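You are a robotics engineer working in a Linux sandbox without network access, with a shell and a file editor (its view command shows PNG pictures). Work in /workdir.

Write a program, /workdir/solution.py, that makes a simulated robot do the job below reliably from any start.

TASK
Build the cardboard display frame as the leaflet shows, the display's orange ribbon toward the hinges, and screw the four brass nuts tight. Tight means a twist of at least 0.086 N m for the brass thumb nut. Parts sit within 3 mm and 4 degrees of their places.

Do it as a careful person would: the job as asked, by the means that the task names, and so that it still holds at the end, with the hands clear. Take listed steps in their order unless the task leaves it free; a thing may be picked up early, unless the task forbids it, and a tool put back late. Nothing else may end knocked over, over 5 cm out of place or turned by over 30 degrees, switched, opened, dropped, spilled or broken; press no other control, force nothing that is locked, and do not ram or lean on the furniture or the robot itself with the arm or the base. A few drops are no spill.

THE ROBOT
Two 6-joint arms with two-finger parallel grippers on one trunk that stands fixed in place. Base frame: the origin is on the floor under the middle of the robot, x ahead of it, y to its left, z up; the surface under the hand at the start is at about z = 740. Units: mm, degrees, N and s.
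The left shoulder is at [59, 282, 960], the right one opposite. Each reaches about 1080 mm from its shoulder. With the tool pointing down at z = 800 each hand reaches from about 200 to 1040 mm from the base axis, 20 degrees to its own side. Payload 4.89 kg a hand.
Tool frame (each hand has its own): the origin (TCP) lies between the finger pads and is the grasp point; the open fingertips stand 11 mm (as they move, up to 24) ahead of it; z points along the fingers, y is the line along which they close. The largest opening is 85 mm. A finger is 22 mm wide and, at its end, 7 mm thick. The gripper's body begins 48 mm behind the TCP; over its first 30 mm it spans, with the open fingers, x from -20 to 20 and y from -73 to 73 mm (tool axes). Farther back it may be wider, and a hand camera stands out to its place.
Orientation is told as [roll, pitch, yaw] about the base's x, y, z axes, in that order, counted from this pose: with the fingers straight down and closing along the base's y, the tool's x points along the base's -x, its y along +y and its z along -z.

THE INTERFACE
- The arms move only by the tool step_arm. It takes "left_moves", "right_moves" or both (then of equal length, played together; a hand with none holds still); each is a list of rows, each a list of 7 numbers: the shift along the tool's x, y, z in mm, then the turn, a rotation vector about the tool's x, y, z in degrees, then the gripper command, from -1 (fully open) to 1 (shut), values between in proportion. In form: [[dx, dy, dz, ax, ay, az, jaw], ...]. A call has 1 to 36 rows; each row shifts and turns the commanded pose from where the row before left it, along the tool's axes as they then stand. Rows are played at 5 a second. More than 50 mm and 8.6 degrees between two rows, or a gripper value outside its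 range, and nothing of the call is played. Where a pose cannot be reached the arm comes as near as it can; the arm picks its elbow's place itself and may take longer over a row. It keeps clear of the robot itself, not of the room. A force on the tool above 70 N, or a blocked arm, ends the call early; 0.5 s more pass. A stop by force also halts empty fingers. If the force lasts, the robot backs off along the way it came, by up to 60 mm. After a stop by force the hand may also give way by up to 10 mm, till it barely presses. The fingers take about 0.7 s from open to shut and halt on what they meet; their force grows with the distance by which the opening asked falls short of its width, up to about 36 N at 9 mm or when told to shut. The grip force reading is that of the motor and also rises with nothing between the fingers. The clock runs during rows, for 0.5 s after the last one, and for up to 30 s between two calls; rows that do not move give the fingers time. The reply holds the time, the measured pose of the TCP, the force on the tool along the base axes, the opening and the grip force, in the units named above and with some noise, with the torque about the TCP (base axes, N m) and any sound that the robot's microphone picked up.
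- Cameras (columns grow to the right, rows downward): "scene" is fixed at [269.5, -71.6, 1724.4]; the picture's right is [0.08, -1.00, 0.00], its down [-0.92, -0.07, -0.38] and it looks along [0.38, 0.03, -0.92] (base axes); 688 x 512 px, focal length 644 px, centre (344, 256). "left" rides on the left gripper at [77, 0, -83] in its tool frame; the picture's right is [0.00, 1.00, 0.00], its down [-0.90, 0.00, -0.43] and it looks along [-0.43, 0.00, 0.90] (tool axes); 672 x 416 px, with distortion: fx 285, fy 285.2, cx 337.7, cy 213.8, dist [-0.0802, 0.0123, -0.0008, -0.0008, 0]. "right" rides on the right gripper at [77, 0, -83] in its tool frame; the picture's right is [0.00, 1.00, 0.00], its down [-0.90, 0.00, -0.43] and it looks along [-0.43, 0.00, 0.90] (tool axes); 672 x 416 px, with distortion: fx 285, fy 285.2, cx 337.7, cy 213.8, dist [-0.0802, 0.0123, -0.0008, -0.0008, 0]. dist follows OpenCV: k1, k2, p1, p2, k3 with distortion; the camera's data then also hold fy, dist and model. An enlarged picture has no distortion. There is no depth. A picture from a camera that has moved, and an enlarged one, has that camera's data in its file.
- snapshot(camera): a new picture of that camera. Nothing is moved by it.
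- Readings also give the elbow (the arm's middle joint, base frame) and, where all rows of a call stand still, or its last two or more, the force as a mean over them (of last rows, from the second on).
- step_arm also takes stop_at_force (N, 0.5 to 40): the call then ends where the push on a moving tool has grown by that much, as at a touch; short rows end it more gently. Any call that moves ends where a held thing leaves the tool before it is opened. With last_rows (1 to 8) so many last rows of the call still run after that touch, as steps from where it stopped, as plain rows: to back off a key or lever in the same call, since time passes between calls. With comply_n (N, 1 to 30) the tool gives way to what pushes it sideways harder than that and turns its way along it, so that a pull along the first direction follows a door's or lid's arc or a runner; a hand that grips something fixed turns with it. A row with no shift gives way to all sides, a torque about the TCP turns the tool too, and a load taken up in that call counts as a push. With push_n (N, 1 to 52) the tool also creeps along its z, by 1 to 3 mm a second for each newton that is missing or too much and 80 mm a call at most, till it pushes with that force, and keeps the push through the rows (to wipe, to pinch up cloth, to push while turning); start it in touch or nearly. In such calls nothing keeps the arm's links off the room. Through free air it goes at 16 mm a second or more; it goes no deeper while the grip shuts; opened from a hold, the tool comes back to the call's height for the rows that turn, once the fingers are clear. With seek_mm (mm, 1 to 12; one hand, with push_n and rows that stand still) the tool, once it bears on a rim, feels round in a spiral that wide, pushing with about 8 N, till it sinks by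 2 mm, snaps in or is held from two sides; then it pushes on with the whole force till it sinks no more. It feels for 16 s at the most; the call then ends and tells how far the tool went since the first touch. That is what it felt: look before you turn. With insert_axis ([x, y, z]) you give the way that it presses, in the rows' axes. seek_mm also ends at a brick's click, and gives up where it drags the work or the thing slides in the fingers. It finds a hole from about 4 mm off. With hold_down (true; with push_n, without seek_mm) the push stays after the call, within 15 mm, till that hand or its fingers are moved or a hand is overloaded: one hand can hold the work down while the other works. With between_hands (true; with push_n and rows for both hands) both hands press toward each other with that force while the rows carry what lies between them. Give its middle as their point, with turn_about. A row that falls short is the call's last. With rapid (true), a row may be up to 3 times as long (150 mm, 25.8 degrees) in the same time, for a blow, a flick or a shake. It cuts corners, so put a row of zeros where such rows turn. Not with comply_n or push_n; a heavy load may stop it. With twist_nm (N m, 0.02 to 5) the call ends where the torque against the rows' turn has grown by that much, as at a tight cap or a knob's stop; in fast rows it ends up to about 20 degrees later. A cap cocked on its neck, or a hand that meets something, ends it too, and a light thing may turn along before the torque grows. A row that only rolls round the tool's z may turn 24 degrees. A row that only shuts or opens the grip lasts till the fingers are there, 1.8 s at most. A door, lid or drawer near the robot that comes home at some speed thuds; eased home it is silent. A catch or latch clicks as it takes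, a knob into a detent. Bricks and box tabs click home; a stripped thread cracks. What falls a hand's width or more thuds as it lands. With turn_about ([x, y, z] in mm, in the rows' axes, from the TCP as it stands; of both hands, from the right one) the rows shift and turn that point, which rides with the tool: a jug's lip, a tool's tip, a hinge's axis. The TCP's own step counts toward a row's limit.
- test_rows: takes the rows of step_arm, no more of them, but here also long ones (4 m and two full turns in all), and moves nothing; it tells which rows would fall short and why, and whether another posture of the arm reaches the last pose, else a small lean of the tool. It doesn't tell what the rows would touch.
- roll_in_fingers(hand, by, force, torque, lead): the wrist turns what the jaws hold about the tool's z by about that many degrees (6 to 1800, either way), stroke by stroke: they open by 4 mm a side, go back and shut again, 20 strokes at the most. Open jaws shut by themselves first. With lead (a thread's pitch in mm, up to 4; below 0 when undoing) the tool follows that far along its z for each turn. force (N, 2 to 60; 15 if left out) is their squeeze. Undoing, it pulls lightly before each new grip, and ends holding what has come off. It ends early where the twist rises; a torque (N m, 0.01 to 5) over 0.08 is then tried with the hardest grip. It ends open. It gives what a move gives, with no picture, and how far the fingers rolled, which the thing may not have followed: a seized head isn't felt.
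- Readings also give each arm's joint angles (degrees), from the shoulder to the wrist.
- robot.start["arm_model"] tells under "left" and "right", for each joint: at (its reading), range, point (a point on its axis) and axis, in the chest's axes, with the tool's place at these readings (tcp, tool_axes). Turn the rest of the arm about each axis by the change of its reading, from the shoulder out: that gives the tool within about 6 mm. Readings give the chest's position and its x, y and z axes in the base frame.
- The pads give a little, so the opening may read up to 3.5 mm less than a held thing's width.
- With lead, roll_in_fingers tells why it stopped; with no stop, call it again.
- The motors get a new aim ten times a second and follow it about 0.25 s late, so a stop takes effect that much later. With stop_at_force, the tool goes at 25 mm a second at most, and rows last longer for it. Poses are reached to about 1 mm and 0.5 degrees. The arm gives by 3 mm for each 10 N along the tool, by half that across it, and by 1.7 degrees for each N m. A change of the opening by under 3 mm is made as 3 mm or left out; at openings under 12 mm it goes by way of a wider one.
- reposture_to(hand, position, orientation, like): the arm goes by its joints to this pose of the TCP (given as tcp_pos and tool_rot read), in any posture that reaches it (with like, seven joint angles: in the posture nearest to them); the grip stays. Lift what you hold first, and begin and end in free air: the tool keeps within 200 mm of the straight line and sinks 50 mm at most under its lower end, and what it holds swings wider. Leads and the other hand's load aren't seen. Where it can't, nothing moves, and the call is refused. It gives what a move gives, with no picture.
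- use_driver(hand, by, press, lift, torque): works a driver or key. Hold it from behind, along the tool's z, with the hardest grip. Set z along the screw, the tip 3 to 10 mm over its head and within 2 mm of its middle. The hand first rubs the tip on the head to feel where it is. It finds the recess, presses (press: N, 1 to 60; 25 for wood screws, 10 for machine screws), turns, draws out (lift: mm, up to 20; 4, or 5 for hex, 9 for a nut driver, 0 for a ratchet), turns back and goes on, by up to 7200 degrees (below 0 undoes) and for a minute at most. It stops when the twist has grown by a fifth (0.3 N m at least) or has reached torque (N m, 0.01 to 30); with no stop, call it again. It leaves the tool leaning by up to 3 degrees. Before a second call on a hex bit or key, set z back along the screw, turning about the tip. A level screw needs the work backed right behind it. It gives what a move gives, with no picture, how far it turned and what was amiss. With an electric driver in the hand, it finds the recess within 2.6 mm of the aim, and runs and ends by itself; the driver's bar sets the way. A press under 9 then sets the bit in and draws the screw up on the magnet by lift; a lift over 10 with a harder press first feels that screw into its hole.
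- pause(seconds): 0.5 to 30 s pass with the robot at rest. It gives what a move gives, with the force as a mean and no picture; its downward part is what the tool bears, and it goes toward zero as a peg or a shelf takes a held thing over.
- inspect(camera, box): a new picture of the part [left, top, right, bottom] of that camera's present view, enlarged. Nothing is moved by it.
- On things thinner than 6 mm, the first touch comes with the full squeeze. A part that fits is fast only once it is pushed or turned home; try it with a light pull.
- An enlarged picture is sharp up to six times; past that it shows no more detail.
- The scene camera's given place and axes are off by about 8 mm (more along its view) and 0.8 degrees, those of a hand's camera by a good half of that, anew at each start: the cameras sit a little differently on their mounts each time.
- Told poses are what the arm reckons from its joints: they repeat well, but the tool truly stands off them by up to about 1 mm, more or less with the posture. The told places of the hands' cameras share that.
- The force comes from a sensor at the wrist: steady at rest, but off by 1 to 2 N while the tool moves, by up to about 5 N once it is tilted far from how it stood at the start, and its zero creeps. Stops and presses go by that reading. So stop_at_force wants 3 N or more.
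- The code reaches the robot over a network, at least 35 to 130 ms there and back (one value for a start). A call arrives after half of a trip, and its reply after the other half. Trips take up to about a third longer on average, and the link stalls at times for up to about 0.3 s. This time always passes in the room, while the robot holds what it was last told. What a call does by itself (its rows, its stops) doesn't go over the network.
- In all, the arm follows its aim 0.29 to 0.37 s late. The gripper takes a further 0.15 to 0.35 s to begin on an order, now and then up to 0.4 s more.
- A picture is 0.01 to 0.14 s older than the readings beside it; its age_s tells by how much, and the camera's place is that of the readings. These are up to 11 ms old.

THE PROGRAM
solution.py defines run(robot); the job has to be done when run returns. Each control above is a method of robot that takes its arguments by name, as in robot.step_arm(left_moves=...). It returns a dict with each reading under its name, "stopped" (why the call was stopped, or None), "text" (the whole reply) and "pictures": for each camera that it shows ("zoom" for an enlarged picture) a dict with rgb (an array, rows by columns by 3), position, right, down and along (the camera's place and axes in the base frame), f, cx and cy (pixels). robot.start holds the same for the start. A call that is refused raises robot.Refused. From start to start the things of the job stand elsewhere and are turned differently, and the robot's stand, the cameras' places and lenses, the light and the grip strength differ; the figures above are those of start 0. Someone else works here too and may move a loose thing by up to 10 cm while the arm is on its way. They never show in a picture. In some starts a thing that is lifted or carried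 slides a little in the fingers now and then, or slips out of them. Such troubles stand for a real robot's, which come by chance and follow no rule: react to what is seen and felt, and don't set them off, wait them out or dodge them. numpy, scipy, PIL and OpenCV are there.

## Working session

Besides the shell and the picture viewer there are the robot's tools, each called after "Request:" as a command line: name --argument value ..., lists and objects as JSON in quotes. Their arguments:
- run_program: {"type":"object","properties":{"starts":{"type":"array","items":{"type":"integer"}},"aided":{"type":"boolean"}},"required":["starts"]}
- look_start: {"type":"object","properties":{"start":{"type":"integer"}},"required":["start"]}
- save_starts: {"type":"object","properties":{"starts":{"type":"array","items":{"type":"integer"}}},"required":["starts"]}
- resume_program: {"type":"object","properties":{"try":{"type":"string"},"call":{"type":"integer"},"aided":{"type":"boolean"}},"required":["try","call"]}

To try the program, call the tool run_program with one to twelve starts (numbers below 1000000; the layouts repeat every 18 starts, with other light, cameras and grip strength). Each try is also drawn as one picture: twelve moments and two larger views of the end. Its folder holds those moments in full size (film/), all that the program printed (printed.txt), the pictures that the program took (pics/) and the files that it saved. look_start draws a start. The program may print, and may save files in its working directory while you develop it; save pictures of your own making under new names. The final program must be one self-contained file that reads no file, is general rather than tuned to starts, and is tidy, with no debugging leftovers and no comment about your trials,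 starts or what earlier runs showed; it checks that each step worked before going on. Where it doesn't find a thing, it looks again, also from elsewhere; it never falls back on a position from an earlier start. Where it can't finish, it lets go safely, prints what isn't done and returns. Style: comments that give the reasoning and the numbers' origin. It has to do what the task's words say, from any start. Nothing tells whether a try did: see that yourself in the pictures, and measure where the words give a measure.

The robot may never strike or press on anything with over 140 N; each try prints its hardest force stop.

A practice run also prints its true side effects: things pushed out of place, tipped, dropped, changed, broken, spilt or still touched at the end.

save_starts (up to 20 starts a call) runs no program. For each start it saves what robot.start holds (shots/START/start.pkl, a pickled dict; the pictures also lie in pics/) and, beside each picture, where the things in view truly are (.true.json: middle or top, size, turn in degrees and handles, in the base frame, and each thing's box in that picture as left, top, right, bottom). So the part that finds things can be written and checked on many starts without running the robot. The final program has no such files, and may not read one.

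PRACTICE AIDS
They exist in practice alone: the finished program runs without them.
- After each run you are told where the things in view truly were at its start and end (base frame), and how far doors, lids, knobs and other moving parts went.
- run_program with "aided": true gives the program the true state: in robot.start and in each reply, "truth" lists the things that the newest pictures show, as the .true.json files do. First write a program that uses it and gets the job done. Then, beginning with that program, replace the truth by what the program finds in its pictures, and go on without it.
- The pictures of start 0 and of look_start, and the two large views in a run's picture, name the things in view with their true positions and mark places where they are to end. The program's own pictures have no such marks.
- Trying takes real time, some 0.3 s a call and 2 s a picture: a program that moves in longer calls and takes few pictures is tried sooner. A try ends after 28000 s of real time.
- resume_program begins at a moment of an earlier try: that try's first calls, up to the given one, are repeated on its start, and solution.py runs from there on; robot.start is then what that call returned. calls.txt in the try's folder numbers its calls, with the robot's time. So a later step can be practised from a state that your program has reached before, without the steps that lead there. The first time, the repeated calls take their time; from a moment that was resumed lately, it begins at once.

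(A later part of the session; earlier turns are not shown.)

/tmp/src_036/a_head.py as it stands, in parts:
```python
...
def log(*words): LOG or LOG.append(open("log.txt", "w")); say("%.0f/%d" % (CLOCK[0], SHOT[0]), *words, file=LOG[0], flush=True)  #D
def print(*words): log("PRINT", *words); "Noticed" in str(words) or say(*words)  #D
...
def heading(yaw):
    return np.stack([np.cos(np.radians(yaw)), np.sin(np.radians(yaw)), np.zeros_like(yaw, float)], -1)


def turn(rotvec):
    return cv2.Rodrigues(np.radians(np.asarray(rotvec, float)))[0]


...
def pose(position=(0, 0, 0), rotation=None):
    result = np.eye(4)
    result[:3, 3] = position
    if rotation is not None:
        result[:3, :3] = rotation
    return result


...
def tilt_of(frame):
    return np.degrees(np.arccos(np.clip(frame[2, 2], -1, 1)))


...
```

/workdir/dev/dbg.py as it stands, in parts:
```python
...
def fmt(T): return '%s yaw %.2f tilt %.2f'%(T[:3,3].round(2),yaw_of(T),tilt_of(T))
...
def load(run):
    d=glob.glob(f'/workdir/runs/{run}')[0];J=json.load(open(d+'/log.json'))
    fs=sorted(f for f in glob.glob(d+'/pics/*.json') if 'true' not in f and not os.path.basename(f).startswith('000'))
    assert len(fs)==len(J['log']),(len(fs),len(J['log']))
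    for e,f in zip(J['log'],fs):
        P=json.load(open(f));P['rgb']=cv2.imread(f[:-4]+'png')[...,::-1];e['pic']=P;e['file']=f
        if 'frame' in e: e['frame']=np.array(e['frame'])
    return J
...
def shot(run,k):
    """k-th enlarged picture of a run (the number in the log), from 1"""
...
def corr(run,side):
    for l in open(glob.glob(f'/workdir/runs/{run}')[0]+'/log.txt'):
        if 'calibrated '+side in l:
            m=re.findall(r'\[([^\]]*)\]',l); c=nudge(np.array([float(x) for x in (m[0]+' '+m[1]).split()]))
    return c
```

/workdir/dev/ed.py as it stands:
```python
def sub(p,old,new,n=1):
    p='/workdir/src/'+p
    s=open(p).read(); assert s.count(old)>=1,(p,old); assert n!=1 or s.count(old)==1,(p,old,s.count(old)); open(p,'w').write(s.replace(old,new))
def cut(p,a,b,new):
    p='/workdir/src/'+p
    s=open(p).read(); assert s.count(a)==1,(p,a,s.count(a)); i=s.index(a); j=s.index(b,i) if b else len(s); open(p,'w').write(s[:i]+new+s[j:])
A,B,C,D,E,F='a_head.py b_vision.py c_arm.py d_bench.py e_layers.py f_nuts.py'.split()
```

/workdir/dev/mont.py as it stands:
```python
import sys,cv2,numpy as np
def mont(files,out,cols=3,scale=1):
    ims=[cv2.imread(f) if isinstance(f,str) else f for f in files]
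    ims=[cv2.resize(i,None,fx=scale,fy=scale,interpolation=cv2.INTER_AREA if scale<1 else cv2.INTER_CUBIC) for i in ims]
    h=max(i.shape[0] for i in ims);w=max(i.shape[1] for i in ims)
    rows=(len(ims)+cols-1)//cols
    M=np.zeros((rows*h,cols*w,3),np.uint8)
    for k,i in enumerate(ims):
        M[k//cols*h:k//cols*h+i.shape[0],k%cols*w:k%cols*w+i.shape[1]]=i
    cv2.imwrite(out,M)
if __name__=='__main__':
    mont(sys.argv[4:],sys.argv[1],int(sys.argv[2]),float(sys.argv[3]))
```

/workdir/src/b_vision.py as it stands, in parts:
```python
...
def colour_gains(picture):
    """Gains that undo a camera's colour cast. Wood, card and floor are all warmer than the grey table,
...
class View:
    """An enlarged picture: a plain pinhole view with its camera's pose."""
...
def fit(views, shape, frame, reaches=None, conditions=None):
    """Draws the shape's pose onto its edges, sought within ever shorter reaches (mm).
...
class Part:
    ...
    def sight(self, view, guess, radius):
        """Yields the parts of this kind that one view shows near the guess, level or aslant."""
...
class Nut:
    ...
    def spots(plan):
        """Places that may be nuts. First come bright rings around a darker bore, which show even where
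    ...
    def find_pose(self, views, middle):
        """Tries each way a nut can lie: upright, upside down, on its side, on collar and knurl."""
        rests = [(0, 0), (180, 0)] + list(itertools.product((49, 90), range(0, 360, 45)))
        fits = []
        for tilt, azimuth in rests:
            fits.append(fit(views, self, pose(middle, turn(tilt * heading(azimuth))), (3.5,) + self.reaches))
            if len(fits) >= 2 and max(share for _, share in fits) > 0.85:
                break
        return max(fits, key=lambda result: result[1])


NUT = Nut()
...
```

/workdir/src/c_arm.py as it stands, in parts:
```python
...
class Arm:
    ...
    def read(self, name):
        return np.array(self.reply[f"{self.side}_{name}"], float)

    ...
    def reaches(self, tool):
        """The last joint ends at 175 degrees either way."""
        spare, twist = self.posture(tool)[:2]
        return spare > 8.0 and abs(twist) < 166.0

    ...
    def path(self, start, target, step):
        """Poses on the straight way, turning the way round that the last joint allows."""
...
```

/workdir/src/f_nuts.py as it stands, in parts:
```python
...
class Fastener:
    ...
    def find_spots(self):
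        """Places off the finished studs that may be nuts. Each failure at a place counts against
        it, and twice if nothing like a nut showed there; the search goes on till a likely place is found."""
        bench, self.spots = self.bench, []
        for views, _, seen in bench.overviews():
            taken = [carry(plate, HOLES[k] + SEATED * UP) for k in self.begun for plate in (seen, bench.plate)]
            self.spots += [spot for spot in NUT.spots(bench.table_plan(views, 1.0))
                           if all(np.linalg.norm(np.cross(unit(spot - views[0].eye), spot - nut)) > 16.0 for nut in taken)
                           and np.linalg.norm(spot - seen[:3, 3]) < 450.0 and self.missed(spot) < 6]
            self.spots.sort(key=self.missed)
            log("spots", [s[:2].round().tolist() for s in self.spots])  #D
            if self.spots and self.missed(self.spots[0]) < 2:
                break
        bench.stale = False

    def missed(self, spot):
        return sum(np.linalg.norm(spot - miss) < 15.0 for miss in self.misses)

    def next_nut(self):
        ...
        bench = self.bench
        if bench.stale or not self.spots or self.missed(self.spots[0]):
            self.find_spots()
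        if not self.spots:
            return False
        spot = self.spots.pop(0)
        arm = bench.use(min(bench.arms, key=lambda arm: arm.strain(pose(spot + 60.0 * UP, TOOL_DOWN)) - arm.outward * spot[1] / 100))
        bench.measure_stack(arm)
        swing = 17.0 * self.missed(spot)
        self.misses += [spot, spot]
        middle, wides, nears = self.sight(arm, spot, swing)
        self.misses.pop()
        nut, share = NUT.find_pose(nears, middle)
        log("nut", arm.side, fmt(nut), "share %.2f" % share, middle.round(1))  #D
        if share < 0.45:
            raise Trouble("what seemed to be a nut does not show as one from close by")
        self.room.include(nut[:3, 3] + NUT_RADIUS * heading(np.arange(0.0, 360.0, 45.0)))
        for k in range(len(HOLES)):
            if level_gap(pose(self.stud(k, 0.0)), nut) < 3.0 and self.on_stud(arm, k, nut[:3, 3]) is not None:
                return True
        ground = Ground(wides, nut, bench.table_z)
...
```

```bash
cd /workdir && cat src/d_bench.py
```

```text
# ---------------------------------------------------------------- the table and what lies on it

# The leaflet's layers, each with the height of its top face over the plate's. The display's
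# flange lies on the spacers, and the two frames pass round it.
LAYERS = ((SPACER, 3.6), (SPACER, 7.2), (DISPLAY, 14.5), (FRAME, 10.8), (FRAME, 14.4), (BEZEL, 18.0))


def tile_boxes(size, count):
    """Boxes that cover a picture, count by count, and overlap by a tenth."""
    tile = np.array(size) / (0.9 * count + 0.1)
    corners = 0.9 * tile * list(itertools.product(range(count), repeat=2))
    return np.rint(np.hstack([corners, corners + tile])).astype(int).tolist()


class Bench:
    """The two arms, the plate with the layers on it so far, and the parts that lie loose."""

    def __init__(self, robot):
        self.robot = robot
        self.arms = [Arm(robot, "left"), Arm(robot, "right")]
        self.active = self.arms[1]
        self.room = Room(self.arms)
        self.level = 0
        self.loose = {part: [] for part, _ in LAYERS}
        # After any surprise, what is known of the loose things' places is not trusted.
        self.stale = True

    @property
    def plate(self):
        """The middle of the plate's top face; y points toward the hinges."""
        return self.room.plate

    @property
    def table_z(self):
        return self.plate[2, 3] - PLATE.thickness

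    def topmost(self, level):
        """The part whose face lies round the studs after so many layers, and that face's height."""
        return [layer for layer in ((PLATE, 0.0),) + LAYERS[:level] if layer[0] is not DISPLAY][-1]

    @property
    def stack_top(self):
        return self.topmost(self.level)[1]

    def attempt(self, step, *arguments):
        """Runs a step; if it fails, lets go safely and gives None."""
        try:
            return step(*arguments)
        except Trouble as trouble:
            print(f"Noticed: {trouble}.")
            log("TROUBLE in", step.__name__)  #D
            self.stale = True
            for arm in self.arms:
                self.let_go(arm)
            return None

    @staticmethod
    def let_go(arm):
        """Puts a load back where it came from, or else straight down, and lifts the hand clear."""
        def holds():
            return arm.grip(arm.opening) > arm.opening + 2.0

        if arm.way_back is not None and holds():
            with suppress(Trouble):
                arm.travel(raised(arm.way_back, 25.0), hang=8.0)
            with suppress(Trouble):
                if holds():
                    arm.lower(raised(arm.aim, arm.way_back[2, 3] - arm.aim[2, 3] - 1.0), 4.0)
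        arm.way_back = None
        with suppress(Trouble):
            if arm.opening > 0.0:
                arm.grip(min(FULL_OPEN, max(arm.opening, arm.read("grip_width")) + 10.0))
            arm.move(arm.cleared(arm.aim), step=10.0)

    @staticmethod
    def park(arm):
        if gap(arm.aim, arm.rest)[0] > 10.0:
            arm.travel(arm.rest)

    def use(self, arm):
        """One arm works at a time; the other waits at its side."""
        self.active = arm
        for other in self.arms:
            if other is not arm:
                self.park(other)
        return arm

    def wide_views(self):
        """Pictures of the whole table: from the scene camera and, if more are asked for, from each
        hand at three places, 320 mm up and so above the leaflet."""
        for arm in self.arms:
            self.park(arm)
        scene = self.robot.start["pictures"]["scene"]
        gains, boxes = colour_gains(scene), tile_boxes(np.shape(scene["rgb"])[1::-1], 3)
        SHOT[0] += 9  #D
        yield [View(self.robot.inspect(camera="scene", box=box)["pictures"]["zoom"], gains) for box in boxes]
        for arm in self.arms:
            arm.opening, sets = FULL_OPEN, []
            arm.travel(raised(arm.rest, 60.0))
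            for x, y in ((380.0, 280.0), (380.0, 60.0), (640.0, 140.0)):
                place = np.array([x, y * arm.outward, TABLE_Z + 320.0])
                arm.travel(pose(place, tool_axes(arm.bearing(place))))
                sets.append([arm.enlarge(box) for box in tile_boxes(arm.size, 2)])
            arm.travel(raised(arm.rest, 60.0))
            self.park(arm)
            yield from sets

    @staticmethod
    def table_plan(views, cell):
        """All that the arms can reach, at the height of the parts' tops."""
        return Plan(views, np.array([620.0, 0.0, TABLE_Z + 12.0]), 520.0, cell)

    def find_stack(self, views, plan, level):
        """The plate under an outline that lies about where it did, or that has the topmost face's
        colour and hinges on one side; else None."""
        part, height = self.topmost(level)
        for guess in part.matches(plan, 3) + STACK.matches(plan, 12):
            top, share = STACK.confirm(views, guess, (6.0, 4.0, 2.0), lies_level)
            for plate in (raised(top, -height) @ flat_pose((0, 0, 0), yaw) for yaw in (0, 180) if share):
                familiar = self.plate is not None and level_gap(plate, self.plate) < 22.0 and gap(plate, self.plate)[1] < 8.0
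                if familiar or (part.face_share(views, top) > 0.85 and hinge_contrast(views, plate) > 1.5):
                    return plate
        return None

    def overviews(self):
        """Yields each set of wide views with its plan, and the plate as it shows there. The first set
        to show the plate renews its place, but only if it has moved by more than the scene camera errs."""
        found = False
        for views in self.wide_views():
            plan = self.table_plan(views, 2.0)
            seen = self.find_stack(views, plan, self.level)
            log("overview plate", None if seen is None else fmt(seen))  #D
            if seen is not None and (self.plate is None or level_gap(seen, self.plate) > 30.0 or gap(seen, self.plate)[1] > 8.0):
                if found:
                    seen = None
                else:
                    self.room.plate = flat_pose([*seen[:2, 3], TABLE_Z + PLATE.thickness], yaw_of(seen))
                    self.room.include(carry(self.plate, PLATE.corners))
            found = found or seen is not None
            yield views, plan, self.plate if seen is None else seen

    def survey(self, wanted):
        """Renews the list of loose parts, and goes on looking till the plate and the wanted part are seen."""
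        parts = list(dict.fromkeys(part for part, _ in LAYERS[self.level:]))
        self.loose = {part: [] for part in self.loose}
        for views, plan, plate in self.overviews():
            for part in (part for part in parts if not self.loose[part]):
                for frame in part.search(views, plan, 8):
                    if plate is None or level_gap(frame, plate) > 30.0:
                        # From afar heights are not to be trusted, and places only to some 20 mm.
                        self.loose[part].append(flat_pose([*frame[:2, 3], TABLE_Z + 15.0], yaw_of(frame)))
                        self.room.include(carry(frame, part.corners * [0.75, 0.5, 0.0]))
            log("survey", {part.name: [f[:2, 3].round() for f in frames] for part, frames in self.loose.items()})  #D
            if plate is not None and self.loose[wanted]:
                break
        self.stale = False
        if self.plate is None:
            raise Trouble("the back plate is not to be seen")

    def calibrate(self, arm):
        """On the sheet that this arm can look at from the most sides."""
        if self.stale or not self.loose[SPACER]:
            self.survey(SPACER)
        options = [(part, frame, [tool for tool in arm.calibration_poses(frame) if self.room.allows(arm, tool)])
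                   for part in (SPACER, FRAME, BEZEL) for frame in self.loose[part]]
        options = [option for option in options if len(option[2]) >= 6]
        if not options:
            raise Trouble(f"no sheet lies where the {arm.side} hand can look at it from all sides")
        arm.opening = FULL_OPEN
        self.use(arm).calibrate(*min(options, key=lambda option: arm.strain(option[2][0]) - 5 * len(option[2])))
        return True

    def view_stack(self, arm, end=0, swing=0.0):
        """A picture from over the plate's middle, or from over one end (-1 or 1) toward the other."""
        point = carry(self.plate, [50.0 * end, 0.0, 0.0])
        yaw, bearing = yaw_of(self.plate), arm.bearing(point)
        yaw = yaw + 90.0 * (1 + end) if end else bearing + wrap(yaw - bearing, 180.0)
        arm.opening = FULL_OPEN
        arm.travel(self.room.viewpoint(arm, point, 125.0, yaw + swing))
        return arm.look(carry(self.plate, PLATE.corners), 40.0)

    def fit_plate(self, arm, view, level):
        """Renews the plate's pose, with so many layers on it; tells whether that worked.
        The topmost face tells the height best. As it has half a mm of play on the studs,
        their tips then tell the place, until nuts may hide them."""
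        part, top = self.topmost(level)
        studs = [Studs(HOLES)] * (level < len(LAYERS))
        outlines, plan = [], Plan([view], self.plate[:3, 3] + top * UP, 130.0, 1.5)
        for guess in (self.plate, self.find_stack([view], plan, level)):
            if guess is not None:
                face = flat_pose([*guess[:2, 3], self.plate[2, 3] + top], yaw_of(guess))
                outlines.append(fit([view], STACK, face, (6.0, 4.0, 2.0), keeps_plane(face)))
        plate = raised(max(outlines, key=lambda outline: outline[1])[0], -top)
        log("   outline shares", [round(s, 2) for _, s in outlines])  #D
        ends = arm.look_at_ends(raised(plate, (top + STUD_TOP) / 2), 16.0)
        plate, share = fit(ends, Assembly([(part, top)] + [(tips, 0.0) for tips in studs]), plate, conditions=lies_level)
        log("   joint", fmt(plate), "share %.2f" % share)  #D
        for tips in studs:
            plate = fit(ends, tips, plate, (1.0, 0.6, 0.4), keeps_plane(plate))[0]
        log("plate", arm.side, fmt(plate), "share %.2f" % share)  #D
        # Nuts and a holding finger can hide half of the edges. The two hands agree on the
        # height within 2 mm; a fit to the foot of a wall is off by 3.6.
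        if share < (0.33 if studs else 0.27) or (level and abs(plate[2, 3] - self.plate[2, 3]) > 2.7):
            return False
        self.room.plate = flat_pose(plate[:3, 3], yaw_of(plate))
        return True

    def stud_shift(self, arm, places):
        """How far these studs' tips show from where the plate was measured, with a load in hand."""
        plate, studs = self.plate, Studs(places)

        def keeps_turn(frame):
            return np.append(keeps_plane(plate)(frame), 8.0 * wrap(yaw_of(frame) - yaw_of(plate)))

        seen, share = fit([arm.look(carry(plate, studs.tips), 10.0)], studs, plate, conditions=keeps_turn)
        shift = (carry(seen, places) - carry(plate, places)).mean(0) * [1.0, 1.0, 0.0]
        log("   near studs", shift.round(2), "share %.2f" % share)  #D
        if share < 0.3 or np.linalg.norm(shift) > 1.8:
            raise Trouble("the plate has moved since it was measured")
        return shift

    def measure_stack(self, arm, end=0):
        """Renews the plate's pose and gives the view of it. Turning the hand moves its shadow and the glare."""
        for swing in (0.0, 30.0, -30.0):
            view = self.view_stack(arm, end, swing)
            if self.fit_plate(arm, view, self.level):
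                return view
        raise Trouble("the stack does not show where and as it should")
```

```bash
cd /workdir && cat > dev/t14.py <<'EOF'
exec(open('/workdir/dev/dbg.py').read())
cases=pickle.load(open('/workdir/dev/nutcases.pkl','rb'))
def V(run,k,side):
    f=f'/workdir/runs/{run}/pics/000_{side}.json'; P=json.load(open(f)); P['rgb']=cv2.imread(f[:-4]+'png')[...,::-1]
    return View(shot(run,k),colour_gains(P),corr(run,side))
def old(views,middle): return NUT.find_pose(views,middle)
def variant(first,step,again):
    def f(views,middle):
        rests = [(0, 0), (180, 0)] + list(itertools.product((49, 90), range(0, 360, step)))
        fits=[]
        for tilt, azimuth in rests:
            fits.append(fit(views, NUT, pose(middle, turn(tilt * heading(azimuth))), first + NUT.reaches))
            if len(fits) >= 2 and max(share for _, share in fits) > 0.85: break
        best=max(fits, key=lambda result: result[1])
        for _ in range(again):
            if best[1]>0.85: break
            fits=sorted(fits,key=lambda r:-r[1])[:4]
            fits+=[fit(views,NUT,f,first+NUT.reaches) for f,_ in fits]
            best=max(fits, key=lambda result: result[1])
        return best
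    return f
vs=[old,variant((5.,4.,3.5),45,0),variant((3.5,3.5,3.5),45,0),variant((3.5,),45,2),variant((5.,4.,3.5),30,1)]
for run,k,side,mid,tilt,share in cases:
    views=[V(run,k-2,side),V(run,k,side)]
    out=[]
    for f in vs:
        t=time.time(); nut,s=f(views,np.array(mid)); out.append('%5.1f z%.1f %.2f (%.1fs)'%(tilt_of(nut),nut[2,3],s,time.time()-t))
    print(run,k,' | '.join(out),flush=True)
EOF
python dev/t14.py
```

```text
Traceback (most recent call last):
  File "/workdir/dev/t14.py", line 28, in <module>
    print(run,k,' | '.join(out),flush=True)
    ~~~~~^^^^^^^^^^^^^^^^^^^^^^^^^^^^^^^^^^
TypeError: print() got an unexpected keyword argument 'flush'
```

```bash
cd /workdir && sed -i 's/print(run,k,\x27 | \x27.join(out),flush=True)/sys.stdout.write(f"{run} {k} "+" | ".join(out)+"\\n")/' dev/t14.py && python dev/t14.py
```

```text
044_start303 203  71.3 z748.2 0.64 (0.6s) |  89.6 z747.5 0.83 (0.9s) |  89.6 z747.5 0.84 (0.8s) |  71.3 z748.2 0.64 (0.8s) |  89.6 z747.5 0.84 (1.4s)
044_start303 251  88.1 z747.8 0.71 (0.6s) |  88.2 z747.8 0.70 (0.8s) |  88.1 z747.8 0.69 (0.6s) |  88.1 z747.8 0.71 (0.6s) |  88.1 z747.8 0.71 (1.0s)
044_start303 268  88.6 z747.2 0.81 (0.4s) |  88.9 z747.2 0.82 (0.6s) |  88.8 z747.3 0.81 (0.6s) |  88.7 z747.2 0.81 (0.6s) |  88.9 z747.2 0.82 (1.0s)
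044_start308 206  88.9 z747.7 0.67 (0.4s) |  88.9 z747.7 0.69 (0.6s) |  88.9 z747.7 0.69 (0.6s) |  88.9 z747.7 0.67 (0.6s) |  89.2 z747.6 0.72 (1.0s)
044_start309 169  47.2 z749.3 0.98 (0.2s) |  47.2 z749.3 0.98 (0.3s) |  47.1 z749.3 0.98 (0.3s) |  47.2 z749.3 0.98 (0.2s) |  47.2 z749.3 0.97 (0.3s)
044_start311 182  48.0 z749.1 0.97 (0.1s) |  47.5 z749.0 0.99 (0.1s) |  48.0 z749.1 0.97 (0.1s) |  48.0 z749.1 0.97 (0.1s) |  47.5 z749.0 0.99 (0.1s)
044_start311 199  50.6 z749.4 0.97 (0.2s) |  50.6 z749.4 0.97 (0.1s) |  50.6 z749.4 0.97 (0.1s) |  50.6 z749.4 0.97 (0.1s) |  50.6 z749.4 0.97 (0.1s)
044_start311 402  89.8 z747.9 0.86 (0.4s) |  89.6 z748.0 0.84 (0.9s) |  89.7 z747.9 0.86 (0.5s) |  89.8 z747.9 0.86 (0.4s) |  89.7 z747.9 0.84 (1.2s)
045_start321 200  56.6 z749.6 0.60 (0.4s) |  56.5 z749.7 0.59 (0.6s) |  56.7 z749.7 0.59 (0.6s) |  56.6 z749.6 0.60 (0.6s) |  89.2 z749.2 0.95 (0.6s)
046_start401 200  50.7 z749.0 0.98 (0.1s) |  50.7 z749.0 0.98 (0.1s) |  50.7 z749.0 0.98 (0.1s) |  50.7 z749.0 0.98 (0.1s) |  50.7 z749.0 0.98 (0.1s)
046_start411 156  78.8 z749.3 0.54 (0.5s) |  90.0 z748.4 0.87 (0.4s) |  89.3 z748.3 0.83 (0.7s) |  82.2 z749.1 0.67 (0.7s) |  90.0 z748.4 0.87 (0.6s)
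047_start415 244  92.1 z744.5 0.46 (0.6s) |  87.6 z747.8 0.74 (0.8s) |  93.8 z748.2 0.55 (0.8s) |  87.5 z747.8 0.75 (0.8s) |  87.7 z747.8 0.73 (1.4s)
047_start415 273  28.9 z747.7 0.46 (0.6s) |  94.0 z748.3 0.60 (0.6s) |  93.9 z748.2 0.58 (0.6s) |  28.9 z747.7 0.46 (0.7s) |  29.0 z747.7 0.46 (1.4s)
047_start415 629  28.6 z747.5 0.45 (0.6s) |  92.2 z748.3 0.67 (0.8s) |  93.3 z748.5 0.57 (0.7s) |  28.8 z747.6 0.48 (0.6s) |  88.0 z748.3 0.79 (1.0s)
047_start415 921  86.7 z747.7 0.75 (0.4s) |  90.4 z746.4 0.66 (0.6s) |  89.8 z746.6 0.66 (0.7s) |  86.7 z747.7 0.75 (0.6s) |  90.7 z746.4 0.69 (1.0s)
047_start419 168  50.0 z749.1 0.96 (0.1s) |  50.1 z749.1 0.96 (0.1s) |  50.1 z749.1 0.96 (0.1s) |  50.0 z749.1 0.96 (0.1s) |  50.1 z749.1 0.96 (0.1s)
047_start429 171  89.8 z747.3 0.86 (0.5s) |  89.8 z747.3 0.85 (0.5s) |  89.8 z747.3 0.86 (0.6s) |  89.8 z747.3 0.86 (0.4s) |  89.8 z747.3 0.85 (0.9s)
047_start437 176  88.3 z747.6 0.73 (0.6s) |  88.5 z747.6 0.77 (0.9s) |  88.6 z747.6 0.76 (0.9s) |  88.5 z747.6 0.77 (0.8s) |  88.6 z747.6 0.76 (1.4s)
047_start437 252  92.5 z747.8 0.70 (0.6s) |  93.9 z747.8 0.72 (0.9s) |  93.9 z747.8 0.73 (0.9s) |  94.0 z747.8 0.73 (0.8s) |  88.8 z747.3 0.89 (0.8s)
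036_start221 411  55.8 z748.8 0.80 (0.7s) |  50.0 z749.6 0.95 (0.2s) |  49.8 z749.6 0.96 (0.2s) |  48.4 z749.3 0.96 (0.7s) |  50.0 z749.6 0.95 (0.2s)
037_start231 168  89.7 z747.8 0.80 (0.7s) |  89.8 z747.8 0.81 (1.0s) |  89.7 z747.8 0.82 (1.0s) |  89.8 z747.8 0.82 (1.0s) |  89.7 z747.8 0.82 (1.8s)
```

```bash
cd /workdir && python - <<'EOF'
s=open('dev/t14.py').read()
s=s.replace("vs=[old,variant((5.,4.,3.5),45,0),variant((3.5,3.5,3.5),45,0),variant((3.5,),45,2),variant((5.,4.,3.5),30,1)]","""
def held(first,step,w):
    def f(views,middle):
        rests = [(0, 0), (180, 0)] + list(itertools.product((49, 90), range(0, 360, step)))
        fits=[]
        for tilt, azimuth in rests:
            frame=fit(views, NUT, pose(middle, turn(tilt * heading(azimuth))), first, lambda fr: np.array([w*(fr[2,2]-np.cos(np.radians(tilt)))]))[0]
            fits.append(fit(views, NUT, frame))
            if len(fits) >= 2 and max(share for _, share in fits) > 0.85: break
        return max(fits, key=lambda result: result[1])
    return f
vs=[variant((5.,4.,3.5),30,0),variant((5.,4.,3.5),20,0),held((5.,4.,3.5),30,50.),held((5.,4.,3.5,2.5),30,50.),held((6.,5.,4.,3.),30,100.),held((5.,4.,3.5),20,50.)]""")
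open('dev/t14.py','w').write(s)
EOF
python dev/t14.py
```

```text
044_start303 203  89.6 z747.5 0.83 (1.9s) |  89.6 z747.5 0.83 (2.5s) |  89.5 z747.5 0.83 (1.6s) |  89.6 z747.5 0.83 (1.7s) |  89.6 z747.5 0.84 (1.6s) |  89.5 z747.5 0.84 (1.9s)
044_start303 251  88.2 z747.8 0.70 (1.4s) |  88.3 z747.8 0.73 (1.9s) |  88.2 z747.8 0.69 (1.3s) |  88.1 z747.8 0.69 (1.6s) |  88.1 z747.8 0.69 (1.6s) |  88.6 z747.5 0.77 (2.0s)
044_start303 268  88.9 z747.2 0.82 (2.6s) |  89.1 z747.2 0.82 (2.0s) |  88.8 z747.2 0.82 (1.4s) |  88.8 z747.2 0.81 (1.6s) |  88.8 z747.2 0.81 (1.7s) |  89.0 z747.2 0.81 (2.1s)
044_start308 206  89.2 z747.6 0.72 (1.5s) |  89.2 z747.6 0.72 (2.1s) |  89.2 z747.6 0.70 (1.5s) |  89.0 z747.7 0.69 (1.6s) |  89.0 z747.7 0.70 (1.7s) |  89.0 z747.7 0.71 (2.1s)
044_start309 169  47.2 z749.3 0.97 (0.6s) |  47.2 z749.3 0.98 (0.8s) |  47.3 z749.3 0.97 (0.6s) |  47.3 z749.3 0.97 (0.7s) |  47.3 z749.3 0.97 (0.7s) |  47.1 z749.3 0.98 (0.7s)
044_start311 182  47.5 z749.0 0.99 (0.2s) |  47.5 z749.0 0.99 (0.1s) |  48.0 z749.1 0.97 (0.2s) |  44.5 z748.6 0.87 (0.1s) |  48.0 z749.1 0.97 (0.2s) |  48.0 z749.1 0.97 (0.2s)
044_start311 199  50.6 z749.4 0.97 (0.3s) |  50.6 z749.4 0.97 (0.2s) |  50.6 z749.4 0.97 (0.2s) |  50.6 z749.4 0.97 (0.3s) |  50.6 z749.4 0.97 (0.3s) |  50.6 z749.4 0.97 (0.2s)
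044_start311 402  89.6 z748.0 0.84 (1.9s) |  89.8 z747.9 0.86 (1.6s) |  89.7 z747.9 0.86 (1.4s) |  89.7 z747.9 0.86 (1.4s) |  89.8 z748.0 0.83 (2.6s) |  89.7 z747.9 0.86 (1.6s)
045_start321 200  89.2 z749.2 0.95 (1.2s) |  89.2 z749.2 0.94 (1.6s) |  89.2 z749.2 0.94 (1.3s) |  89.2 z749.2 0.94 (1.2s) |  89.2 z749.2 0.95 (1.0s) |  89.2 z749.2 0.93 (1.4s)
046_start401 200  50.7 z749.0 0.98 (0.2s) |  50.7 z749.0 0.98 (0.2s) |  50.7 z749.0 0.98 (0.2s) |  50.7 z749.0 0.97 (0.2s) |  50.7 z749.0 0.98 (0.2s) |  50.7 z749.0 0.98 (0.2s)
046_start411 156  90.0 z748.4 0.87 (1.3s) |  90.0 z748.4 0.87 (1.2s) |  90.0 z748.4 0.86 (1.3s) |  90.0 z748.4 0.87 (1.3s) |  90.0 z748.4 0.87 (0.8s) |  90.0 z748.4 0.86 (1.2s)
047_start415 244  87.7 z747.8 0.73 (1.4s) |  87.7 z747.8 0.73 (2.0s) |  94.5 z747.8 0.53 (1.3s) |  94.0 z747.8 0.49 (1.5s) |  93.8 z747.7 0.52 (1.6s) |  94.5 z747.8 0.53 (2.8s)
047_start415 273 164.5 z747.2 0.44 (1.6s) |  87.0 z748.2 0.77 (2.7s) |  77.0 z748.3 0.61 (1.8s) |  77.6 z748.2 0.67 (1.5s) |  71.3 z748.1 0.53 (1.6s) |  77.0 z748.3 0.61 (2.4s)
047_start415 629  88.0 z748.3 0.79 (2.0s) |  88.0 z748.3 0.79 (2.4s) |  71.8 z748.3 0.54 (1.7s) |  70.0 z748.2 0.51 (2.2s) |  74.1 z748.3 0.57 (2.4s) |  77.1 z748.4 0.64 (2.4s)
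047_start415 921  90.2 z746.4 0.67 (1.6s) |  86.6 z748.1 0.79 (2.3s) |  91.9 z747.8 0.63 (1.8s) |  92.0 z748.0 0.66 (1.6s) |  90.9 z746.4 0.64 (2.4s) |  91.5 z747.8 0.59 (2.4s)
047_start419 168  50.1 z749.1 0.96 (0.3s) |  50.1 z749.1 0.96 (0.2s) |  50.1 z749.1 0.96 (0.2s) |  50.0 z749.1 0.96 (0.2s) |  50.1 z749.1 0.96 (0.2s) |  50.1 z749.1 0.96 (0.2s)
047_start429 171  89.8 z747.3 0.85 (1.0s) |  89.6 z747.3 0.85 (1.2s) |  89.8 z747.3 0.85 (0.9s) |  89.7 z747.3 0.85 (1.1s) |  89.8 z747.3 0.86 (1.6s) |  89.6 z747.3 0.86 (1.4s)
047_start437 176  88.6 z747.6 0.76 (1.4s) |  88.7 z747.6 0.78 (1.9s) |  88.6 z747.6 0.77 (1.4s) |  88.5 z747.6 0.76 (2.0s) |  88.6 z747.6 0.77 (1.7s) |  88.6 z747.6 0.77 (2.0s)
047_start437 252  88.8 z747.3 0.89 (0.9s) |  88.9 z747.3 0.89 (1.1s) |  88.8 z747.3 0.90 (0.9s) |  88.8 z747.3 0.90 (1.0s) |  88.8 z747.3 0.90 (1.3s) |  88.9 z747.3 0.90 (1.5s)
036_start221 411  50.0 z749.6 0.95 (0.2s) |  50.0 z749.6 0.95 (0.2s) |  50.0 z749.6 0.95 (0.2s) |  50.0 z749.6 0.96 (0.2s) |  50.0 z749.6 0.96 (0.2s) |  50.0 z749.6 0.95 (0.2s)
037_start231 168  89.8 z747.8 0.81 (1.4s) |  89.8 z747.8 0.81 (2.0s) |  89.7 z747.8 0.81 (1.4s) |  89.7 z747.9 0.81 (1.6s) |  89.7 z747.8 0.81 (1.6s) |  89.7 z747.8 0.81 (2.0s)
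```

```bash
cd /workdir && cat > /tmp/e.py <<'EOF'
exec(open('/workdir/dev/ed.py').read())
sub(B,'''        """Tries each way a nut can lie: upright, upside down, on its side, on collar and knurl."""
        rests = [(0, 0), (180, 0)] + list(itertools.product((49, 90), range(0, 360, 45)))
        fits = []
        for tilt, azimuth in rests:
            fits.append(fit(views, self, pose(middle, turn(tilt * heading(azimuth))), (3.5,) + self.reaches))
''','''        """Tries each way a nut can lie: upright, upside down, on its side, on collar and knurl.
        The middle of a brass patch may be 4 mm from the knurl's, hence the long first reaches."""
        rests = [(0, 0), (180, 0)] + list(itertools.product((49, 90), range(0, 360, 20)))
        fits = []
        for tilt, azimuth in rests:
            fits.append(fit(views, self, pose(middle, turn(tilt * heading(azimuth))), (5.0, 4.0, 3.5) + self.reaches))
''')
EOF
python /tmp/e.py; cat > dev/t15.py <<'EOF'
exec(open('/workdir/dev/dbg.py').read())
def V(run,k,side):
    f=f'/workdir/runs/{run}/pics/000_{side}.json'; P=json.load(open(f)); P['rgb']=cv2.imread(f[:-4]+'png')[...,::-1]
    return View(shot(run,k),colour_gains(P),corr(run,side))
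n=0;bad=0;t0=time.time()
for d in sorted(glob.glob('/workdir/runs/04[4-7]_start*')):
    run=os.path.basename(d)
    for l in open(d+'/log.txt'):
        m=re.match(r'(\d+)/(\d+) nut (left|right) \[([^\]]*)\] yaw (\S+) tilt (\S+) share (\S+) \[([^\]]*)\]',l)
        if m:
            tilt,share=float(m[6]),float(m[7]); k=int(m[2]); was=np.array([float(x) for x in m[4].split()])
            if share>=0.85 and not 8<tilt<172:
                nut,s=NUT.find_pose([V(run,k-2,m[3]),V(run,k,m[3])],np.array([float(x) for x in m[8].split()]))
                n+=1
                if np.linalg.norm(nut[:3,3]-was)>0.6 or abs(tilt_of(nut)-tilt)>2 or s<0.85:
                    bad+=1; print(run,k,was,tilt,share,'->',fmt(nut),round(s,2))
print(n,bad,time.time()-t0)
EOF
python dev/t15.py
```

```text
236 0 76.6006543636322
```

```bash
cd /workdir && cat > /tmp/e.py <<'EOF'
exec(open('/workdir/dev/ed.py').read())
sub(F,'''        """Places off the finished studs that may be nuts. Each failure at a place counts against
        it, and twice if nothing like a nut showed there; the search goes on till a likely place is found."""''','''        """Places off the finished studs that may be nuts. Each failure at a place counts against it,
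        three times if nothing like a nut showed there; the search goes on till a likely place is found."""''')
sub(F,"self.missed(spot) < 6]","self.missed(spot) < 9]")
sub(F,"self.missed(self.spots[0]) < 2:","self.missed(self.spots[0]) < 3:")
sub(F,'''        swing = 17.0 * self.missed(spot)
        self.misses += [spot, spot]
        middle, wides, nears = self.sight(arm, spot, swing)
        self.misses.pop()
''','''        swing = 14.0 * self.missed(spot)
        self.misses += [spot] * 3
        middle, wides, nears = self.sight(arm, spot, swing)
        del self.misses[-2:]
''')
EOF
python /tmp/e.py; awk -F/ '$1>=170 && $1<=290' runs/047_start412/log.txt | cut -c1-200; echo; awk -F/ '$1>=170 && $1<=290' runs/047_start415/log.txt | cut -c1-200
```

```text
172/53    outline shares [np.float64(0.92), np.float64(0.92)]
172/55    joint [623.33   5.98 746.33] yaw -45.92 tilt 0.01 share 0.74
172/55 plate left [623.64   5.51 746.33] yaw -45.90 tilt 0.01 share 0.74
172/55 check brown spacer [[-0.55, 0.07, -0.08], [-0.63, 0.07, -0.0], [-0.55, 0.22, -0.11], [-0.63, 0.22, -0.04]] True
176/56    outline shares [np.float64(0.89), np.float64(0.92)]
176/58    joint [623.32   5.98 746.35] yaw -45.91 tilt 0.01 share 0.73
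176/58 plate left [623.62   5.52 746.35] yaw -45.90 tilt 0.01 share 0.73
179/59 sighted display [764.24  65.53 752.39] yaw -38.23 tilt 0.39
182/60       follow share 0.96
182/60    over left [764.27  65.62 753.1 ] yaw -38.21 tilt 0.12 grasp [ 0.   0.  14.5] yaw 180.00 tilt 180.00
192/61       follow share 0.92
192/61    held [ 0.22 -0.05 14.09] yaw 179.83 tilt 179.79 w 47.9 20.3 sharp-rough [0. 0. 0.] [0. 0. 0.]
196/62    near studs [ 0.  -0.2  0. ] share 1.00
198/63       follow share 0.92
198/65    held [ 0.32 -0.05 13.95] yaw 179.84 tilt 179.73 w 47.9 19.8 sharp-rough [-0.09 -0.02  0.11] [-0.01  0.04 -0.01]
198/65    stop left 200.1 stopped in row 5 (left hand): the held thing left the tool; the commanded pose is now the measured one [-0.1 -0.2  0.3]
200/65 PRINT Noticed: stopped in row 5 (left hand): the held thing left the tool; the commanded pose is now the measured one.
200/65 TROUBLE in bring
210/68    outline shares [np.float64(0.94), np.float64(0.93)]
210/70    joint [623.59   5.45 746.33] yaw -45.93 tilt 0.01 share 0.66
210/70 plate left [623.62   5.38 746.32] yaw -45.93 tilt 0.01 share 0.66
210/70 check display [[-0.24, 0.31, -0.48], [-0.19, 0.31, -0.36], [-0.24, 0.2, -0.5], [-0.19, 0.2, -0.39]] True
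215/79 overview plate [617.94   5.9  721.97] yaw -46.48 tilt 0.02
215/79 survey {'brown spacer': [], 'display': [], 'white frame': [array([503., 137.]), array([ 662., -206.])], 'green bezel': [array([584., 212.])]}
225/80    outline shares [np.float64(0.91), np.float64(0.9)]
225/82    joint [623.64   5.57 746.24] yaw -45.95 tilt 0.01 share 0.68
225/82 plate left [623.66   5.51 746.24] yaw -45.95 tilt 0.01 share 0.68
229/83 sighted white frame [508.55 135.38 754.08] yaw 134.65 tilt 0.73
232/84       follow share 0.92
232/84    over left [508.6  135.18 754.89] yaw 134.69 tilt 0.13 grasp [-0.    0.    5.73] yaw -0.00 tilt 180.00
241/85       follow share 0.93
241/85    held [ 0.11 -0.07  5.53] yaw 0.05 tilt 179.75 w 77.9 19.9 sharp-rough [0. 0. 0.] [0. 0. 0.]
246/86    near studs [ 0.02 -0.27  0.  ] share 1.00
248/87       follow share 0.91
248/89    held [ 0.13 -0.1   5.58] yaw 0.06 tilt 179.81 w 77.9 20.3 sharp-rough [-0.04  0.05 -0.13] [0.   0.07 0.02]
252/89    hover [[0.01, -0.84], [-0.26, -0.84], [0.01, -0.31], [-0.26, -0.31]]
254/89    lowered: touched False short 0.2 entered 13.1 [[-0.2, -0.63], [-0.47, -0.63], [-0.21, -0.1], [-0.47, -0.1]]
260/92    outline shares [np.float64(0.96), np.float64(0.83)]
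260/94    joint [623.83   5.47 746.32] yaw -45.84 tilt 0.01 share 0.71
260/94 plate left [623.68   5.47 746.32] yaw -45.81 tilt 0.01 share 0.71
260/94 check white frame [[0.17, 0.41, 0.2], [0.15, 0.41, 0.28], [0.17, 0.44, -0.11], [0.15, 0.44, -0.03]] True
270/95    outline shares [np.float64(0.65), np.float64(0.69)]
270/97    joint [624.19   5.78 747.24] yaw -45.68 tilt 0.01 share 0.73
270/97 plate right [624.04   5.79 747.24] yaw -45.65 tilt 0.01 share 0.73
274/98 sighted white frame [ 669.93 -206.19  755.48] yaw 127.74 tilt 0.45
277/99       follow share 0.96
277/99    over right [ 669.95 -206.    755.92] yaw 127.79 tilt 0.08 grasp [-0.    0.    5.73] yaw -0.00 tilt 180.00
286/100       follow share 0.92
286/100    held [0.28 0.01 6.31] yaw 0.12 tilt 179.90 w 77.9 19.3 sharp-rough [0. 0. 0.] [0. 0. 0.]

172/53    outline shares [np.float64(0.88), np.float64(0.88)]
172/55    joint [661.43  29.25 746.88] yaw -27.80 tilt 0.01 share 0.90
172/55 plate right [661.51  29.22 746.88] yaw -27.80 tilt 0.01 share 0.90
172/55 check brown spacer [[-0.24, -0.01, 0.09], [-0.21, -0.01, 0.01], [-0.24, -0.07, 0.23], [-0.21, -0.07, 0.15]] True
183/56    outline shares [np.float64(0.95), np.float64(0.95)]
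183/58    joint [661.12  29.64 746.96] yaw -27.92 tilt 0.01 share 0.91
183/58 plate left [661.21  29.61 746.96] yaw -27.93 tilt 0.01 share 0.91
190/59 sighted display [854.68  46.42 754.11] yaw 139.07 tilt 0.65
192/60       follow share 0.95
192/60    over left [855.08  46.48 754.19] yaw 139.11 tilt 0.03 grasp [ 0.   0.  14.5] yaw 180.00 tilt 180.00
200/60    stop left 200.9 stopped in row 4 (left hand): the held thing left the tool; the commanded pose is now the measured one [-0.7  0.2 -0.2]
201/60 PRINT Noticed: stopped in row 4 (left hand): the held thing left the tool; the commanded pose is now the measured one.
201/60 TROUBLE in bring
230/63 check: absent display
235/72 overview plate [657.13  35.1  760.94] yaw -27.12 tilt 0.03
235/72 survey {'brown spacer': [], 'display': [array([853.,  57.])], 'white frame': [array([ 713., -203.]), array([525., 167.])], 'green bezel': [array([602., 246.])]}
247/73    outline shares [np.float64(0.95), np.float64(0.96)]
247/75    joint [661.09  29.54 747.11] yaw -27.95 tilt 0.01 share 0.91
247/75 plate left [661.19  29.52 747.1 ] yaw -27.97 tilt 0.01 share 0.91
254/76 sighted display [856.29  47.7  753.98] yaw 141.09 tilt 0.19
256/77       follow share 0.95
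256/77    over left [856.68  47.93 754.13] yaw 141.13 tilt 0.09 grasp [ 0.   0.  14.5] yaw 180.00 tilt 180.00
266/78       follow share 0.90
266/78    held [-0.57  0.01 15.17] yaw -179.96 tilt 179.74 w 48.1 20.6 sharp-rough [0. 0. 0.] [0. 0. 0.]
273/79    near studs [ 0.16 -0.01  0.  ] share 1.00
275/80       follow share 0.92
275/82    held [-0.43 -0.01 15.09] yaw -179.92 tilt 179.78 w 48.1 20.9 sharp-rough [-0.11 -0.04  0.03] [ 0.1  -0.02 -0.03]
280/82    hover [[0.23, -0.04], [0.24, -0.04], [0.23, -0.06], [0.24, -0.06]]
282/82    lowered: touched False short 0.5 entered 26.0 [[0.42, 0.74], [0.51, 0.74], [0.42, 0.51], [0.51, 0.51]]
284/83       follow share 0.93
284/85    held [-0.43 -0.   15.08] yaw -179.92 tilt 179.76 w 48.1 20.7 sharp-rough [-0.11 -0.04  0.04] [ 0.05 -0.02 -0.02]
287/85    hover [[0.32, 0.2], [0.4, 0.2], [0.32, -0.03], [0.4, -0.03]]
289/85    lowered: touched False short 0.7 entered 25.8 [[0.44, 0.26], [0.53, 0.26], [0.44, 0.04], [0.53, 0.04]]
```

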